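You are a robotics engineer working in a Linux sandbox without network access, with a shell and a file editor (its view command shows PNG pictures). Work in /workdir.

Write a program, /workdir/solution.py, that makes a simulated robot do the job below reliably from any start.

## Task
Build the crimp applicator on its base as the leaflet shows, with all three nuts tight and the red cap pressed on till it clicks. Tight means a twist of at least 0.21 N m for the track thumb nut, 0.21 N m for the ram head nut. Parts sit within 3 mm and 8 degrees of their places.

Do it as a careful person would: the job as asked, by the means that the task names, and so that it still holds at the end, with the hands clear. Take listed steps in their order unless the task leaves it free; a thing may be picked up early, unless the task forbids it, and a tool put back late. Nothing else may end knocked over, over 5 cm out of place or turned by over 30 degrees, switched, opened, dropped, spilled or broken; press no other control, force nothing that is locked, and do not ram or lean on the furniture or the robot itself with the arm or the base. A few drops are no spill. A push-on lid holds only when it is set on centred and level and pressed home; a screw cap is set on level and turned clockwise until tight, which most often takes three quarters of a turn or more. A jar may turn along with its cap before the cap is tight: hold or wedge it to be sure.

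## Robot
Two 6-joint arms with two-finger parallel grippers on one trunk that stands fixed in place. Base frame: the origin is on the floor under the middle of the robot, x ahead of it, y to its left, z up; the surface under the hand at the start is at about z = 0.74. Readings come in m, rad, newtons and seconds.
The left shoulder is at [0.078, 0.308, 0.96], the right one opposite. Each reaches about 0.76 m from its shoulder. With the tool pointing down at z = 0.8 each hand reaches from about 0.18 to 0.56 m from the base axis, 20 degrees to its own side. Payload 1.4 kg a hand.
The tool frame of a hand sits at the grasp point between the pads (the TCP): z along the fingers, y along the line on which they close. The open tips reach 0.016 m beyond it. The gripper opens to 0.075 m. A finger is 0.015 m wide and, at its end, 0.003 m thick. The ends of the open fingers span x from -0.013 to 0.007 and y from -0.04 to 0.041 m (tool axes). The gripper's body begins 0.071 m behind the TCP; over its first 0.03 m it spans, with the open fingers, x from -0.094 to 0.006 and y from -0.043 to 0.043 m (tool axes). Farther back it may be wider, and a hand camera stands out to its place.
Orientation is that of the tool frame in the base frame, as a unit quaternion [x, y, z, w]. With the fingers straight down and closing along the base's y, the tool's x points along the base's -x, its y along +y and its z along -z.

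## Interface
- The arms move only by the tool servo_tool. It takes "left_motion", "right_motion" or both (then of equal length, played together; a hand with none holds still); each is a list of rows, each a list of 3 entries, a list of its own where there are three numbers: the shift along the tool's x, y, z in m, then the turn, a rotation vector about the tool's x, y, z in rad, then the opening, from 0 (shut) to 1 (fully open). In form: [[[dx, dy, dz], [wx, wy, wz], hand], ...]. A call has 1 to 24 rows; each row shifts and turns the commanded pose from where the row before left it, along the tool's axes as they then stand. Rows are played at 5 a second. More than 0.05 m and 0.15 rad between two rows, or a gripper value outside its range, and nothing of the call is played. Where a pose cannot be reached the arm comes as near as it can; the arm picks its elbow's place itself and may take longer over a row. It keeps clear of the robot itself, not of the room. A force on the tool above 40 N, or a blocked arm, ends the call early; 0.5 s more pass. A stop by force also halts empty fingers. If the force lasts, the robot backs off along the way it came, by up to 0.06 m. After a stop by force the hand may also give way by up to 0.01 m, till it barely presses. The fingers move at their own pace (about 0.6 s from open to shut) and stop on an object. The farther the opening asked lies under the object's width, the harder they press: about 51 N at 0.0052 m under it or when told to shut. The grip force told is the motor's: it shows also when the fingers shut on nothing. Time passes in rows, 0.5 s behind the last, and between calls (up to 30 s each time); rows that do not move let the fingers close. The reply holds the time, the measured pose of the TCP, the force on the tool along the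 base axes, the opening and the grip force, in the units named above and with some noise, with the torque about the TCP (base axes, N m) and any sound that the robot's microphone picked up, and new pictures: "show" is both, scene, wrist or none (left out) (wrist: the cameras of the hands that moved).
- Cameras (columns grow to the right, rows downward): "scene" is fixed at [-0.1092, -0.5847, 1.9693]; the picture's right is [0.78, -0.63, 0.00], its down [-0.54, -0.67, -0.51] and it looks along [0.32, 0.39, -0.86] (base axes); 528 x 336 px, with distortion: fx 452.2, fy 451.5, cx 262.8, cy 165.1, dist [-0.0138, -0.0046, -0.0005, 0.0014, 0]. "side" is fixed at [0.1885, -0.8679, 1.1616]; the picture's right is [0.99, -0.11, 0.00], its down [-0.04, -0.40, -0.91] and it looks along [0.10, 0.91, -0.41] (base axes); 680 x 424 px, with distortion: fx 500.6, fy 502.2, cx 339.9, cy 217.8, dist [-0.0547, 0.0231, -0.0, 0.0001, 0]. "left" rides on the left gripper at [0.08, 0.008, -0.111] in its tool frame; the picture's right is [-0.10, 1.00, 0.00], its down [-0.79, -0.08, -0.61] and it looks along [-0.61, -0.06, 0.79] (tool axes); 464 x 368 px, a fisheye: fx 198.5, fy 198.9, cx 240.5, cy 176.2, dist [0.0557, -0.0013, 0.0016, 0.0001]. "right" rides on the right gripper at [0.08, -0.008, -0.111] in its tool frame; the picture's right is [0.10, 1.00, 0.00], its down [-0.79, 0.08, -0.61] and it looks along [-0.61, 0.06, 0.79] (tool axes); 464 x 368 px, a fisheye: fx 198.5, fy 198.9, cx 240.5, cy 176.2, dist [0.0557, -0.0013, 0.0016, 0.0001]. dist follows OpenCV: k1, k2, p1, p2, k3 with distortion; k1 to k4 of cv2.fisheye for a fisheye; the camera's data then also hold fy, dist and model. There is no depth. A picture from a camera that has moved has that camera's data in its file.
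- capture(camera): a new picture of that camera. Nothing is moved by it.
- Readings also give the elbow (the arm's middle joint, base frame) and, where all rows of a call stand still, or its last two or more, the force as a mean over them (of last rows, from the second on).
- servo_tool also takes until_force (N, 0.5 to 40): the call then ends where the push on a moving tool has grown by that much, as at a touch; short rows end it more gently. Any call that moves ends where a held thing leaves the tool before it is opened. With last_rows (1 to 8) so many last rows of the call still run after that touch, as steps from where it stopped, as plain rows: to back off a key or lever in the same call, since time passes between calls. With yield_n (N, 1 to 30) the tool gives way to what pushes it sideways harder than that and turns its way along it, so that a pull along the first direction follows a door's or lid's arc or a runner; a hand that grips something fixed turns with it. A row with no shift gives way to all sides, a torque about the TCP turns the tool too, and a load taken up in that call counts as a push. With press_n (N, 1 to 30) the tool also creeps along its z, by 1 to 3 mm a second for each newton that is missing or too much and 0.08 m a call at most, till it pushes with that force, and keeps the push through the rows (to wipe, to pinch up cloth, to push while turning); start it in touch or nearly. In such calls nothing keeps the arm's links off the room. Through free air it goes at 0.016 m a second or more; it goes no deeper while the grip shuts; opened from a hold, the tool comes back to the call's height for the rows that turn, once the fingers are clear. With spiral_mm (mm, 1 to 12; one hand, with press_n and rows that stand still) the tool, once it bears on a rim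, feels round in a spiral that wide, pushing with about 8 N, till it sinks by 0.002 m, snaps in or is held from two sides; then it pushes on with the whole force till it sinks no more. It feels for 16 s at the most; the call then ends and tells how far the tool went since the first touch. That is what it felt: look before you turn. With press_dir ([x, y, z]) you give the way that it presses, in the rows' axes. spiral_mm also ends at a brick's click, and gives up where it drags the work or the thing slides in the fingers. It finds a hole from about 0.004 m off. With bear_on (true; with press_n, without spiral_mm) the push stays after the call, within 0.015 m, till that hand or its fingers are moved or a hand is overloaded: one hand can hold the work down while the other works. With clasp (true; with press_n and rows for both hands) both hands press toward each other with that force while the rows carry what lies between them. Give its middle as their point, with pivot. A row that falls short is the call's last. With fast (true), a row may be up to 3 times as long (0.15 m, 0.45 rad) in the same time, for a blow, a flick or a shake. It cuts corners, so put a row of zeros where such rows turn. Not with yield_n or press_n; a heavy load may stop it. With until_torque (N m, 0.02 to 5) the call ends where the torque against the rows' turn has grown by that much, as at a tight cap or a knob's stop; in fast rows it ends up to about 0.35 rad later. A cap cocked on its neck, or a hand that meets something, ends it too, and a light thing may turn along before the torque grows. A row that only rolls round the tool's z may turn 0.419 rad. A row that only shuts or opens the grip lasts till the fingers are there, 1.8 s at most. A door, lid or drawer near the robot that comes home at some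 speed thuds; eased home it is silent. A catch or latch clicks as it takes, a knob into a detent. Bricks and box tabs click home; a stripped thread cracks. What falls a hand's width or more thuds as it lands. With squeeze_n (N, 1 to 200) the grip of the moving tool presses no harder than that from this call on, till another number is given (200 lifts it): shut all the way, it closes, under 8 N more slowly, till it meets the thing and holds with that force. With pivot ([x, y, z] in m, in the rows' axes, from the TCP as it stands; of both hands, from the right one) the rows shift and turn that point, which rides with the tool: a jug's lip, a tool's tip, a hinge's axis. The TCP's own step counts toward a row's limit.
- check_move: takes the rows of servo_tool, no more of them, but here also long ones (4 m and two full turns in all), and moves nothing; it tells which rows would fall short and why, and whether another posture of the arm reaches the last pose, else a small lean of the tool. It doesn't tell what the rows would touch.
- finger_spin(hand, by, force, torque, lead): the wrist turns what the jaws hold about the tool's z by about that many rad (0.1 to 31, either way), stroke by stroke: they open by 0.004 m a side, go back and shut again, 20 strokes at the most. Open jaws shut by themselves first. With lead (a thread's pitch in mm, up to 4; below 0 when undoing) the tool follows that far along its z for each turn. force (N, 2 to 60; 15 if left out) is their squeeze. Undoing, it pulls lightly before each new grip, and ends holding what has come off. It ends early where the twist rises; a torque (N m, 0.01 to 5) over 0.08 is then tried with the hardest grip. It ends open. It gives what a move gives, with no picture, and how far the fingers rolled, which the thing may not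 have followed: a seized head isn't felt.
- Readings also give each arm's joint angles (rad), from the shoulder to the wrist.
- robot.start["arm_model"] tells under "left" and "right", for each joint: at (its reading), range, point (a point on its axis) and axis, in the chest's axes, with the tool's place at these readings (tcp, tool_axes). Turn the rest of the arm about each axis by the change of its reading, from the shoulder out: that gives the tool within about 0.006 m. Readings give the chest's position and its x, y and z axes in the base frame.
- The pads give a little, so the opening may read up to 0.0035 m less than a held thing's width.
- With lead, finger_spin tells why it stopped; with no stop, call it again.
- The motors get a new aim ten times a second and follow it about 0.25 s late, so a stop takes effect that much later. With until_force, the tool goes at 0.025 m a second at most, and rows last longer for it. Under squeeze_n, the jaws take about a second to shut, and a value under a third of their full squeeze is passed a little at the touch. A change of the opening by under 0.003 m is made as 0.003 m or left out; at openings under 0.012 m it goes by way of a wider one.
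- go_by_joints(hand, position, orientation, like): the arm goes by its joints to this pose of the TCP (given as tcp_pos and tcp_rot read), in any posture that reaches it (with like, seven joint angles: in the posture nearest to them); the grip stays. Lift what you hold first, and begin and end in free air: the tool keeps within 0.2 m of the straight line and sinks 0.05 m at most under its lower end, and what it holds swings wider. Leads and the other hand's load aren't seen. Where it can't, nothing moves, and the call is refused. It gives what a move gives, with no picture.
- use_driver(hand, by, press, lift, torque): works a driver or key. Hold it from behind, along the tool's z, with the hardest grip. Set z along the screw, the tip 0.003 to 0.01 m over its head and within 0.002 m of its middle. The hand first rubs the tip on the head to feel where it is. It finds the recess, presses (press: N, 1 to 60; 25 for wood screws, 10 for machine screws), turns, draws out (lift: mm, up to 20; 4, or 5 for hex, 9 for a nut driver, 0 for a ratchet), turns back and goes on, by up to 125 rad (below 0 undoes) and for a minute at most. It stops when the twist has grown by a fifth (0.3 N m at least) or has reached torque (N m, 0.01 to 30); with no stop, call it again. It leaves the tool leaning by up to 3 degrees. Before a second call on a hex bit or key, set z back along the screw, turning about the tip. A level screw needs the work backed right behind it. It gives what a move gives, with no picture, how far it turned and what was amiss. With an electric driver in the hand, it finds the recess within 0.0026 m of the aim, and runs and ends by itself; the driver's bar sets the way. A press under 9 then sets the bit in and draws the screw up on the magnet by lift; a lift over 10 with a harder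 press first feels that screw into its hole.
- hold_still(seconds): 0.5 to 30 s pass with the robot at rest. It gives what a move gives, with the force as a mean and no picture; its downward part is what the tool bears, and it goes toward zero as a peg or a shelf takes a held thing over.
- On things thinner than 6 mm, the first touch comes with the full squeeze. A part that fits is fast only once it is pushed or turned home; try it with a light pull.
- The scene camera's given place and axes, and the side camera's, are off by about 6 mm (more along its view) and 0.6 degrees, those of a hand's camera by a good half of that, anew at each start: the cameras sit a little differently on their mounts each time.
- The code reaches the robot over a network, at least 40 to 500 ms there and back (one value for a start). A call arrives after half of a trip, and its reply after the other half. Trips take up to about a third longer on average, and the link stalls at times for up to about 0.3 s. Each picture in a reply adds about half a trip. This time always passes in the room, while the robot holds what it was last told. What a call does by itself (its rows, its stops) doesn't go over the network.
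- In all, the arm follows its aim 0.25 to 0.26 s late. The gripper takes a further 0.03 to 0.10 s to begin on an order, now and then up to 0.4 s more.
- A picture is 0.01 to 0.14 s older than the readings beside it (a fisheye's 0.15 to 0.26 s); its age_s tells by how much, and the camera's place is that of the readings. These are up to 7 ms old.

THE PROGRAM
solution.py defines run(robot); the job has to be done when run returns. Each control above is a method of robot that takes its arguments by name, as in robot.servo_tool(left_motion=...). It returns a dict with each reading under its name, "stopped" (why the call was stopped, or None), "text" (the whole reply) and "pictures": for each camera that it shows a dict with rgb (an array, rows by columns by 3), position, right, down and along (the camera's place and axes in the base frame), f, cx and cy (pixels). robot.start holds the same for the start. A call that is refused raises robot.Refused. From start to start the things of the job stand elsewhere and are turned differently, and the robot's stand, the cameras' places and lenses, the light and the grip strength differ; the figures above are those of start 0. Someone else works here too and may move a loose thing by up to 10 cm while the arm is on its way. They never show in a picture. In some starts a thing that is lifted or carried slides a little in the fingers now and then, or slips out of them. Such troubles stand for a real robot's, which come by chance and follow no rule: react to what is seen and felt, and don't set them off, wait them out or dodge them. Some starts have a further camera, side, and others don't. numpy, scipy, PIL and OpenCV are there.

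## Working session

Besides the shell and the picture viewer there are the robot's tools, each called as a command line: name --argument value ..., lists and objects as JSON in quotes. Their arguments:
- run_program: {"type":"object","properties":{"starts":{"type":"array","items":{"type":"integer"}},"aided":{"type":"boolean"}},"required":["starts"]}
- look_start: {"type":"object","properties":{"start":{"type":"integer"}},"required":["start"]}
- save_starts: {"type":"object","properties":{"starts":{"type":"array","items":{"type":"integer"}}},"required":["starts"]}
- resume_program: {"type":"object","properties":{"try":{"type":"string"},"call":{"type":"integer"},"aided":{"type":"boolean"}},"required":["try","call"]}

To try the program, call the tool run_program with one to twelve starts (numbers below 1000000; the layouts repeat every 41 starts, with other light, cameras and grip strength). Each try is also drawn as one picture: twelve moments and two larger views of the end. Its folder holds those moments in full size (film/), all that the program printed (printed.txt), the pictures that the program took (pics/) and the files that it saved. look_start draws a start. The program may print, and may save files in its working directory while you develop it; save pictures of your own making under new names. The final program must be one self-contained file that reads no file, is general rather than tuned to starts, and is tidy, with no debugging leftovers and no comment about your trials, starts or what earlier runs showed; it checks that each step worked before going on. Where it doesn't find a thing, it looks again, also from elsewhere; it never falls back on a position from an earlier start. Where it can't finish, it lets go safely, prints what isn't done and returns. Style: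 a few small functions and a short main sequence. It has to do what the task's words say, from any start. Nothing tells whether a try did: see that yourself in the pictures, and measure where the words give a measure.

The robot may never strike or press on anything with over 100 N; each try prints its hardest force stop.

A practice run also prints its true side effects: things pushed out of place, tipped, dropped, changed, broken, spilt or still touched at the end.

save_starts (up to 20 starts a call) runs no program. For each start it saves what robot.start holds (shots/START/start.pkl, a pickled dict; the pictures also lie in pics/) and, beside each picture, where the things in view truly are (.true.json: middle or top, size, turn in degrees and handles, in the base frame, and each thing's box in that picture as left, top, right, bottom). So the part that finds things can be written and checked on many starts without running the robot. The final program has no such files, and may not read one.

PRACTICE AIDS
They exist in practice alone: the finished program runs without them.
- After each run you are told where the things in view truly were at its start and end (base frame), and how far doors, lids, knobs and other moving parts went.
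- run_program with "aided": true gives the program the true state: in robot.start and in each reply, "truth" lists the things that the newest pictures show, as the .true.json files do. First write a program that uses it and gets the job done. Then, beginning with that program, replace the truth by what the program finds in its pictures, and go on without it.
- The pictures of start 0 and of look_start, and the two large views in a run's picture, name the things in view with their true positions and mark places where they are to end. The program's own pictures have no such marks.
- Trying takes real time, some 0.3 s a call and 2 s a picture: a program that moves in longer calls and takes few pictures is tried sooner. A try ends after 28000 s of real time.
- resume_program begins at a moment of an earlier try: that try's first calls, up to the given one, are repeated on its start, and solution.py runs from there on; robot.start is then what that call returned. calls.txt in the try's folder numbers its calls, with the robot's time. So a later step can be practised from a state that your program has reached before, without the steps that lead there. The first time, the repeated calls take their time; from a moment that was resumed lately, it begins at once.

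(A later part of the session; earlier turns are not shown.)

```bash
cd /workdir && awk '/STEP 2 insulation anvil attempt 0/,/CHECKPOINT 2/' runs/067_start231/log.txt | grep -v "reach" | cut -c1-260 | head -32; grep -m2 "parts" runs/067_start231/log.txt | cut -c1-900; sed -n '1,400p' src/e_arm.py | sed -n '150,284p'
```

```text
 451 STEP 2 insulation anvil attempt 0
 463   choices 64 [(0.83, 0.29, 0.44, 'f', 93), (0.82, 0.28, 0.43, 'f', 90), (0.8, 0.28, 0.32, 'L', 89), (0.8, 0.28, 0.41, 'f', 98)]
 463   examined insulation anvil 0.29 like 0.44 132 moved 6.7 False 
 463 TROUBLE the insulation anvil is not where it was 
 463 STEP 2 insulation anvil attempt 1
 472 search 0.45351414181355326 0.5693914726171386 799 [ 0.48 -0.03  0.74]
 485 board 0.7106575444310421 [ 0.03  0.01 -0.   -0.   -0.    0.  ]
 499 board 0.45366077315035835 [0.26 0.64 0.01 0.01 0.01 0.06]
 531 parts insulation anvil 0.51 [78,-166] t90 | feed lever 0.95 [-10,363] t0 | track spacer 1.07 [-150,240] t7 | track spacer 1.00 [-129,184] t7 | red cap 1.04 [103,110] t8 | feed track 0.81 [-145,336] t0 | strip guide 0.93 [-76,336] t0 | drag washer 1.06 [-1
 543   choices 48 [(0.88, 0.31, 0.41, 'L', 90), (0.88, 0.31, 0.41, 'L', 90), (0.88, 0.31, 0.41, 'L', 90), (0.88, 0.31, 0.41, 'L', 90)]
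 543   examined insulation anvil 0.31 like 0.41 152 moved 6.6 True 
 543 TROUBLE the insulation anvil is not where it was 
 543 STEP 2 insulation anvil attempt 2
 553 search 0.4595349854392706 0.5342287144864113 798 [ 0.49 -0.03  0.74]
 565 board 0.7072635421535192 [ 0.08 -0.08 -0.    0.   -0.   -0.02]
 578 board 0.4527923793114367 [-0.2   0.29 -0.   -0.   -0.    0.03]
 621 parts insulation anvil 0.50 [75,-187] t90 | feed lever 0.96 [-10,363] t0 | track spacer 1.10 [-149,240] t7 | track spacer 1.02 [-130,184] t5 | red cap 1.06 [102,109] t7 | feed track 0.82 [-144,336] t0 | strip guide 0.91 [-76,336] t0 | drag washer 1.07 [-1
 635   choices 48 [(0.7, 0.24, 0.3, 'L', 90), (0.69, 0.23, 0.3, 'L', 90), (0.63, 0.21, 0.26, 'L', 90), (0.6, 0.29, 0.22, 'f', 89)]
 635   examined insulation anvil 0.24 like 0.30 123 moved 14.6 True 
 636 TROUBLE the insulation anvil is not where it was 
 636 STEP 2 insulation anvil attempt 3
 644 search 0.4403533964187866 0.5382023931892405 799 [ 0.48 -0.03  0.74]
 657 board 0.7036264457187983 [-0.06  0.21  0.    0.    0.01  0.01]
 672 board 0.45336671109367094 [ 0.2   0.28 -0.   -0.    0.    0.06]
 704 parts insulation anvil 0.62 [-130,-403] t13 | feed lever 0.95 [-11,363] t0 | track spacer 1.06 [-150,240] t6 | track spacer 1.01 [-130,183] t12 | red cap 1.05 [102,110] t6 | feed track 0.83 [-144,336] t0 | strip guide 0.90 [-76,336] t0 | drag washer 1.04 
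 722   choices 47 [(1.33, 0.41, 0.61, 'L', 0), (1.33, 0.41, 0.61, 'L', 0), (1.33, 0.41, 0.61, 'L', 0), (1.33, 0.4, 0.61, 'L', 0)]
 722   examined insulation anvil 0.41 like 0.61 142 moved 4.7 True 
 723 plan insulation anvil share 0.0 lean 0 1.8 [('right', 0, 2, 0.0, 0, [0.46, -0.08, 0.76], [0.0, 0.0, 1.0])]
 726   hover 0.35 like 0.52 78 [ 0.36 -1.32  0.25 -0.05 -0.04  0.76]
 727   shut [-0.12 -0.69  1.79  0.22  0.14 -0.1 ] width 7.4 of 8.0
 728   held 0.47 like 0.45 50 [ 0.91  0.03 -0.08 -0.02 -0.12 -0.1 ]
 730   lifted [-0.22  0.05 37.59 -0.05 -0.08 -0.06] [-0.2  0.1 -1.5] w 7.4
 301 parts pivot bush 1.14 [42,240] t6 | wire anvil 0.85 [-149,-172] t0 | insulation anvil 0.63 [-61,-423] t91 | feed lever 0.96 [-11,363] t1 | track spacer 1.10 [-149,240] t7 | track spacer 1.04 [-130,183] t11 | red cap 1.05 [102,110] t5 | feed track 0.83 [-146,336] t0 | strip guide 0.96 [-75,336] t0 | drag washer 1.09 [-182,180] t0 | drag washer 1.09 [-92,229] t0 | thumb nut 1.03 [-11,193] t2 | thumb nut 1.01 [-20,263] t2 | ram 0.71 [-78,-154] t87 | wire crimper 0.69 [42,-288] t0 | insulation crimper 0.43 [42,-358] t0 | wire dial 0.64 [-190,-256] t9 | insulation dial 0.90 [-109,-255] t4 | guard 0.62 [-87,-347] t0 | head nut 0.43 [30,-162] t79
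 355 parts insulation crimper 0.50 [54,-361] t20 | head nut 0.42 [-131,-404] t177
                last, step = following, gap(inverse(last) @ following, np.eye(4)).round(7)
                rows.append([step[:3].tolist(), step[3:].tolist(), opening])
        rows += [[[0, 0, 0], [0, 0, 0], self.grip]] * rest
        for first in range(0, len(rows), 24):
            reply = self.call("servo_tool", **{self.side + "_motion": rows[first:first + 24]}, **options)
            if reply["stopped"] or "short" in reply["text"]:
                note("stopped:", reply["stopped"], [line for line in reply["text"].split("\n") if "short" in line])
                self.read(reply)
                self.aim, self.grip, self.stop = forward(self.sign, self.joints), grips[0], reply["stopped"] or ""
                self.anchor(forward(self.sign, self.aim_for(self.joints)))
                return False
        self.aim, self.reply = last, reply
        return True

    def anchor(self, aim):
        """Aims the motors at a pose near by, so that the commanded pose is known exactly."""
        like = np.insert(self.joints * [self.sign, 1, 1, 1, self.sign, self.sign] + [0, 0, 0, 0, np.pi / 2, 0], 2, 0)
        with contextlib.suppress(Trouble):
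            self.read(self.call("go_by_joints", hand=self.side, position=aim[:3, 3].tolist(), like=like.tolist(),
                                orientation=Rotation.from_matrix(aim[:3, :3]).as_quat().tolist()))
            self.aim, self.adrift = aim, 0

    def follow(self, path, grip=None, rest=2, free=True, push=0.0):
        """Moves through the joint angles of the path, with the aims leading by the joints' friction."""
        aims, last, way = [], self.joints, np.zeros(6)
        for joints in path:
            moving = np.abs(joints - last) > 0.03 * DEG
            way, last = np.where(moving, np.sign(joints - last), way), np.where(moving, joints, last)
            aims.append(self.aim_for(joints) + way * FRICTION)
        if not self.send(np.array(aims) + push, grip, rest):
            raise Surprise(self.stop or f"the {self.side} arm fell short")
        for joints in path[:-1]:
            self.pass_through(joints)
        self.read(self.reply)
        if self.load and self.width < 2 * MM:
            raise Surprise(f"the {self.load.kind.name} has left the fingers")
        if free:
            self.droop = np.clip(self.droop + 0.4 * (path[-1] - self.joints), -1.5 * DEG, 1.5 * DEG)

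    def strain(self, joints, force):
        """How far the aims must lead the joints for the hand to bear on something with this force."""
        return jacobian(self.sign, joints)[:3].T @ force / STIFFNESS

    def aim_for(self, joints):
        """The aims that hold the joints at these angles against the weight of the arm and its load."""
        return joints + self.droop + (self.strain(joints, self.load.kind.weight * UP) if self.load else 0)

    def bear(self, joints, force, shake=0):
        """Pushes toward the posture with the force, shaking the joints loose so many times."""
        lead = self.strain(joints, force)
        aim = self.aim_for(joints) + lead + FRICTION * SHOULDER * np.sign(lead)
        signs = np.array([(1, 0, 1, -1, 1, 1), (1, 0, -1, 1, -1, -1), (-1, 0, -1, 1, -1, 1), (-1, 0, 1, -1, 1, -1)] * shake)
        if not self.send([aim, *(aim + signs.reshape(-1, 6) * (2 * FRICTION + 0.3 * DEG)), aim], rest=1):
            raise Trouble(self.stop or f"the {self.side} arm fell short")
        self.read(self.reply)

    def straight(self, start, goal, pace):
        """The joint angles along a straight line of the hand."""
        step = gap(goal, start)
        count = int(max(norm(step[:3]) / pace, norm(step[3:]) / 0.12)) + 1
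        path = self.joints_for(nudged(start, np.arange(1, count + 1)[:, None] / count * step))
        if self.room(path).min() < -0.04:
            raise Trouble(f"the {self.side} arm can't go straight there")
        return path

    def glide(self, goal, pace=10 * MM, **options):
        self.follow(self.straight(self.hand_at(self.joints), goal, pace), **options)

    def open_to(self, width, rest=3, **options):
        self.send([], width / OPENING, rest, **options)
        self.read(self.reply)

    def bulk(self, joints, things, width=None, limit=15 * MM):
        """How far the hand and its load stay from the things in these postures."""
        hands = self.hand_at(joints)
        room = clearance(hand_with_camera(round((width or self.width) / MM)), hands, things, limit)
        if self.load:
            room = np.minimum(room, clearance(self.load.shape, hands @ self.load.in_hand, things, limit))
        return room

    def between(self, start, goal, pace):
        hands = forward(self.sign, np.linspace(start, goal, 9))
        steps = gap(hands[1:], hands[:-1])
        count = max(*8 * norm(steps.reshape(-1, 2, 3)).max(0) / (pace, 0.13), np.abs(goal - start).max() / 0.11)
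        return np.linspace(start, goal, int(count) + 2)[1:]

    def exits(self, joints):
        """Postures over this one: straight up if that is in reach, else by raising the shoulder."""
        heights = np.array([0.03, 0.06, 0.1, 0.14, 0.2])
        over = self.joints_for(raised(self.hand_at(joints), heights))
        lifted = np.clip(joints + heights[:, None] / 0.45 * [0, -1, 0, 1, 0, 0], JOINT_LOW, JOINT_HIGH)
        return np.where(self.room(over)[:, None] > 0.02, over, lifted)

    def route(self, goal, things, width):
        """The shortest chain of postures that leads clear of the things."""
        hubs = [PARKED + [swing * self.sign, 0, 0, 0, 0, 0] for swing in (-0.5, 0, 0.45)]
        stops = np.array([self.joints, goal, *self.exits(self.joints), *self.exits(goal), *hubs, *self.trail])
        places = self.hand_at(stops)[:, :3, 3]
        lengths = norm(places[:, None] - places) + 0.05 * norm(stops[:, None] - stops) + 0.01
        end_rooms, clear = self.bulk(stops[:2], things, width) - 1.5 * MM, set()
        while True:
            before, chain = dijkstra(lengths, indices=1, return_predecessors=True)[1], [0]
            if before[0] < 0:
                raise Trouble(f"the {self.side} arm finds no clear way")
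            while chain[-1] != 1:
                chain.append(before[chain[-1]])
            for a, b in sorted(set(zip(chain, chain[1:])) - clear):
                leg = self.between(stops[a], stops[b], 12 * MM)
                from_ends = norm(self.hand_at(leg)[:, None, :3, 3] - places[:2])
                needed = np.minimum(14 * MM, (end_rooms + 0.15 * np.maximum(from_ends - 0.03, 0)).min(1))
                if (self.bulk(leg, things, width) < needed).any():
                    lengths[a, b] = lengths[b, a] = np.inf
                    break
                clear.add((a, b))
            else:
                return stops[chain]

    def travel(self, goal, things, width=None):
        """Goes to the posture by a way that stays clear of the things, and opens to the width as it arrives."""
        if self.room(goal) < -0.02:
            raise Trouble(f"the {self.side} arm can't reach there")
        self.errand = self.hand_at(goal)
        if self.adrift > 6:
            self.anchor(self.aim)
        if width and width < self.width - 3 * MM:
            self.open_to(width, rest=1)
        stops, path = self.route(goal, things, self.width), []
        for a, b in zip(stops, stops[1:]):
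            path += [*self.between(a, b, 0.03), b]
        grips = np.full(len(path), self.grip)
        if width and width > self.width + 3 * MM:
            cramped = np.flatnonzero(self.bulk(np.array(path[:-2] or path), things, width) < 10 * MM)
            grips[min(cramped.max(initial=-1) + 2, len(path) - 1):] = width / OPENING
        self.trail = stops
        self.follow(path, grips, rest=0)
```

```bash
cd /workdir && awk '/STEP 6 red cap attempt 1/,/CHECKPOINT 6/' runs/067_start239/log.txt | grep -v "reach\|choices" | cut -c1-150 | sed -n '61,100p'; grep -c "" runs/067_start239/log.txt; grep -h "STEP 6" -A14 runs/06[157]_start*/log.txt | grep -c "press"
```

```text
 712   base first 0.33 0.33 0.34
 712   base 0.34 480 [ 0.18  1.26 -0.02  0.18 -0.1   0.11]
 714   slid? 0.40/0.55 0.45/0.53 [ 0.7   0.03 -1.13 -0.02 -1.27  0.02]
 714   held 0.4 like 0.55 35 [ 0.19 -0.03  0.06  0.05  0.07 -0.04]
 716   peck aim [-0.2  -0.11  0.  ] got [-0.61 -0.4   0.03] h -2.7 F [-2.3  0.6  4.2]
 718   base first 0.25 0.33 0.33
 718   base 0.33 459 [-0.74  1.18 -2.02  0.05  0.11  0.21]
 720   slid? 0.37/0.58 0.44/0.62 [ 0.14  0.02 -0.78 -0.07 -1.74  0.11]
 720   held 0.37 like 0.58 35 [-0.1   0.05  0.03 -0.03 -0.11  0.02]
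 720   depth by camera 0.4
 723   peck aim [1.37 0.08 0.  ] got [ 0.16 -0.27 -0.04] h -2.6 F [-1.  -0.1  4.4]
 724   base first 0.22 0.35 0.34
 724   base 0.35 455 [-0.6   1.55 -2.02  0.2   0.04  0.19]
 725   slid? 0.36/0.67 0.43/0.61 [-0.33 -0.1   0.16 -0.09 -3.17  0.17]
 725   held 0.36 like 0.67 33 [-0.15 -0.14 -0.09  0.04  0.03 -0.02]
 725   depth by camera 0.4
 727   peck aim [-1.7   0.15  0.  ] got [-1.49 -0.58 -0.02] h -2.3 F [-0.5 -0.1  4.7]
 729   base first 0.29 0.33 0.32
 729   base 0.33 464 [-0.55  1.14 -1.9   0.14  0.04  0.3 ]
 730   slid? 0.33/0.63 0.39/0.60 [ 0.34  0.13 -0.63 -0.15 -1.76  0.22]
 730   held 0.33 like 0.63 33 [-0.    0.05 -0.   -0.05  0.01  0.03]
 730   depth by camera 0.3
 732   peck aim [2.17 0.05 0.  ] got [ 1.5  -0.69 -0.05] h -9.8 F [ 0.4 -0.6  3.4]
 733   press 5 [ 2.54 -1.22 -0.03] h -0.9 F [-1.4  0.6  6.3]
 735    ['heard: snap']
 735   press 8 [ 1.62 -0.98 -0.08] h -3.2 F [-1.   0.5  9.1]
 737   base first 0.33 0.33 0.33
 737   base 0.33 498 [-0.59 -0.83  0.44  0.03 -0.22  0.06]
 737   seat 48 [0.13 0.14 0.8  0.54 0.04 0.  ] like 0.68 [0.48 0.24 0.2  0.19 0.22]
 737 CHECKPOINT 6 372
636
2
```

```bash
cd /workdir && grep -l "gave up\|NOT DONE" runs/0[456]*/printed.txt | while read f; do echo "$(dirname $f | xargs basename): $(grep -h 'gave up\|NOT DONE' $f | tr '\n' ';' | cut -c1-120) $(ls $(dirname $f) | grep -c views.pkl)"; done
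```

```text
040_start10: NOT DONE gave up on the red cap; 1
040_start17: NOT DONE gave up on the head nut; 1
045_start26: NOT DONE gave up on the head nut; 1
045_start30: NOT DONE gave up on the feed lever; 1
045_start33: NOT DONE gave up on the insulation anvil; 1
046_start40: NOT DONE gave up on the pivot bush; 1
047_start25: NOT DONE gave up on the head nut; 1
047_start27: NOT DONE gave up on the head nut; 1
047_start71: NOT DONE gave up on the feed lever; 1
048_start7: NOT DONE gave up on the wire anvil; 1
049_start47: NOT DONE gave up on the insulation anvil; 1
050_start47: NOT DONE gave up on the ram; 1
050_start52: NOT DONE gave up on the insulation dial; 1
050_start55: NOT DONE gave up on the thumb nut; 1
050_start61: NOT DONE gave up on the insulation dial; 1
050_start62: NOT DONE gave up on the ram; 1
050_start63: NOT DONE gave up on the red cap; 1
052_start102: NOT DONE gave up on the red cap; 1
052_start103: NOT DONE gave up on the pivot bush; 1
052_start45: NOT DONE gave up on the feed track; 1
052_start83: NOT DONE gave up on the guard; 1
052_start91: NOT DONE gave up on the ram; 1
062_start218:     raise Trouble(f"gave up on the {step.kind.name}");<run_path>.Trouble: gave up on the feed track; 1
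066_start221: gave up on the wire crimper; 1
```

```bash
cd /workdir && ls dev/m_*.py && for f in dev/m_drop*.py; do echo "== $f"; cat $f; done 2>/dev/null | head -120; for r in 050 052 053 054 055 056 057 058 059; do echo "$r: $(ls -d runs/${r}_* | wc -l) $(grep -l 'gave up\|NOT DONE' runs/${r}_*/printed.txt | wc -l)"; done
```

```text
dev/m_exp.py
== dev/m_drop*.py
050: 8 6
052: 10 5
053: 1 0
054: 1 0
055: 10 0
056: 1 0
057: 1 0
058: 10 0
059: 1 0
```

```bash
cd /workdir && cat dev/devtools.py
```

```text
import pickle, time, os, sys
np.set_printoptions(precision=2, suppress=True, linewidth=220)
T0 = time.time()
NOTE_FILE, LIMIT = [None], [4200]


def note(*words, **kw):
    if NOTE_FILE[0] is None:
        NOTE_FILE[0] = open("log.txt", "w") if "runs" in os.getcwd() else sys.stdout
    print("%4d" % (time.time() - T0), *words, file=NOTE_FILE[0], flush=True, **kw)


def save(name, rgb):
    cv2.imwrite(name, np.ascontiguousarray(np.clip(rgb, 0, 255).astype(np.uint8)[..., ::-1]))


def tiles(ims, c):
    ims = list(ims)
    while len(ims) % c:
        ims.append(ims[0] * 0)
    return np.vstack([np.hstack(ims[i:i + c]) for i in range(0, len(ims), c)])


def closeup(view, centre, half, things=(), n=400, gamma=0.75, others=()):
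    d = unit(np.asarray(centre) - view.eye)
    u = unit(np.cross(d, UP if abs(d[2]) < 0.98 else (1, 0, 0))); v = np.cross(d, u)
    g = np.linspace(-half, half, n)
    m = view.project(centre + g[None, :, None] * u + g[:, None, None] * v).astype(np.float32)
    im = cv2.remap(view.image, m, None, cv2.INTER_CUBIC)
    im = (255 * (np.clip(im, 0, 255) / 255) ** gamma).astype(np.uint8)
    for k, (shape, at) in enumerate(things):
        P = carry(at, view.visible(shape, at, [t for j, t in enumerate(things) if j != k] + list(others))[0]) - view.eye
        P = P[P @ d > 0.01]
        P = P / (P @ d)[:, None] * norm(centre - view.eye)
        for q in (np.c_[P @ u, P @ v] + half) / (2 * half) * (n - 1):
            if np.abs(q).max() < 2000:
                cv2.circle(im, (int(q[0] * 16), int(q[1] * 16)), 13, ((0, 255, 0), (255, 0, 255), (0, 255, 255))[k % 3], -1, cv2.LINE_AA, 4)
    return im


class Counted:
    def __init__(self, robot, first=0):
        self.robot, self.calls, self.start, self.Refused, self.pics = robot, first, robot.start, robot.Refused, None

    def __getattr__(self, name):
        if name.startswith("__"):
        def call(**kw):
            self.calls += 1
            if time.time() - T0 > LIMIT[0] or os.path.exists("/workdir/STOP"):
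                raise SystemExit("time limit")
            return getattr(self.robot, name)(**kw)
        return call


def checkpoint(name, bench):
    robot = bench.arms[0].robot
    state = dict(calls=robot.calls, pics=getattr(robot, "pics", None) or {s: robot.start["pictures"][s] for s in ("left", "right")}, arms=[{k: v for k, v in a.__dict__.items() if k not in ("robot", "reply", "load", "sight")} for a in bench.arms],
                 base=bench.base, first_base=bench.first_base, boards=bench.boards, loose=[(p.kind.name, p.at, p.merit) for p in bench.loose],
                 seated=[STEPS.index(s) for s in bench.seated], stale=bench.stale)
    if state["pics"]["left"]["rgb"].size > 10:
        state["pics"] = {s: dict(p, rgb=np.zeros_like(p["rgb"])[:1, :1], shape=p["rgb"].shape) for s, p in state["pics"].items()}
    pickle.dump(state, open(f"cp_{name}.pkl", "wb"))
    note("CHECKPOINT", name, robot.calls)


def restore(robot, path):
    state = pickle.load(open(path, "rb")) if isinstance(path, str) else path
    robot = Counted(robot, state["calls"])
    robot.pics = state.get("pics") or {s: pickle.load(open("/workdir/shots/37/start.pkl", "rb"))["pictures"][s] for s in ("left", "right")}
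    arms = []
    for d in state["arms"]:
        a = Arm.__new__(Arm); a.heard = ""; a.trail, a.setbacks, a.errand, a.adrift = [], [], np.eye(4), 9; a.__dict__.update(d, robot=robot, load=None, reply=robot.start); arms.append(a)
        pic = robot.pics[a.side]
        a.sight = View(dict(pic, rgb=np.zeros(pic.get("shape", pic["rgb"].shape), np.uint8)), a.told_mount)
    bench = Bench(arms, state["first_base"])
    kinds = {s.kind.name: s.kind for s in STEPS}
    bench.base, bench.boards, bench.stale = state["base"], state["boards"], state.get("stale", False)
    bench.loose = [Part(kinds[n], at, *(rest or [1.0])) for n, at, *rest in state["loose"]]
    bench.seated = [STEPS[i] for i in state["seated"]]
    return bench


def note_parts(bench, parts=None):
    note("parts", " | ".join("%s %.2f %s t%.0f" % (p.kind.name, p.merit, str((carry(inverse(bench.first_base), p.centre)[:2] / MM).round().astype(int).tolist()).replace(" ", ""),
                                                    np.arccos(np.clip(p.at[2, 2], -1, 1)) / DEG) for p in parts or bench.loose))


def truth_note(bench, arm, kind, at):
    same = [t for t in getattr(arm, "truth", None) or [] if kind.name.split()[-1] in t["name"] and kind.name.split()[0] in t["name"]]
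    if not same:
        return ""
    t = min(same, key=lambda t: norm(np.array(t["centre"]) - kind.centre(at)))
    return "TRUTH d %s tilt %s/%.0f" % (((kind.centre(at) - t["centre"]) / MM).round(1), t.get("tilt"), np.arccos(np.clip(at[2, 2], -1, 1)) / DEG)


def mmdeg(step):
    return np.r_[step[:3] / MM, step[3:] / DEG]


IMS = []


def show(view, shape, at, more=(), half=None):
    half = half or max(0.03, 0.6 * norm(np.ptp(shape.bounds, axis=0)))
    IMS.append(closeup(view, carry(at, shape.bounds.mean(0)), half, [(shape, at), *more], 240))
    if "runs" in os.getcwd():
        save("sheet%d.png" % ((len(IMS) - 1) // 24), tiles(IMS[(len(IMS) - 1) // 24 * 24:], 6))


def record(arm, reply):
    arm.truth = reply.get("truth")
    if "runs" in os.getcwd() and hasattr(arm.robot, "calls"):
        picture = dict(reply["pictures"][arm.side])
        picture["rgb"] = cv2.imencode(".png", picture["rgb"])[1]
        with open("views.pkl", "ab") as f:
            pickle.dump(dict(call=arm.robot.calls, side=arm.side, picture=picture, at=arm.hand @ arm.mount, hand=arm.hand, width=arm.width, truth=reply.get("truth"),
                             load=arm.load and (arm.load.kind.name, arm.load.in_hand)), f)


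def recorded(run):
    out = []
    with open(f"/workdir/runs/{run}/views.pkl", "rb") as f:
        while True:
            try:
                d = pickle.load(f)
            except EOFError:
                return out
            d["picture"]["rgb"] = cv2.imdecode(d["picture"]["rgb"], 1)
            out.append(d)


def as_view(d):
    return View(d["picture"], d["at"], [(hand_shape(round(d["width"] / MM)), d["hand"])])


def held_truth(arm, base):
    truth, kind = getattr(arm, "truth", None) or [], arm.load.kind
    tb = [t for t in truth if "base" in t["name"]]
    same = [t for t in truth if kind.name.split()[-1] in t["name"] and kind.name.split()[0] in t["name"]]
    if tb and same:
        tb = shift(*tb[0]["centre"][:2], TABLE_Z) @ turn("z", (tb[0]["yaw"] + 90) * DEG)
        mine = kind.centre(inverse(base) @ arm.hand @ arm.load.in_hand)
        note("  TRUE error", min((mine - carry(inverse(tb), np.array(t["centre"])) for t in same), key=norm) / MM)
```

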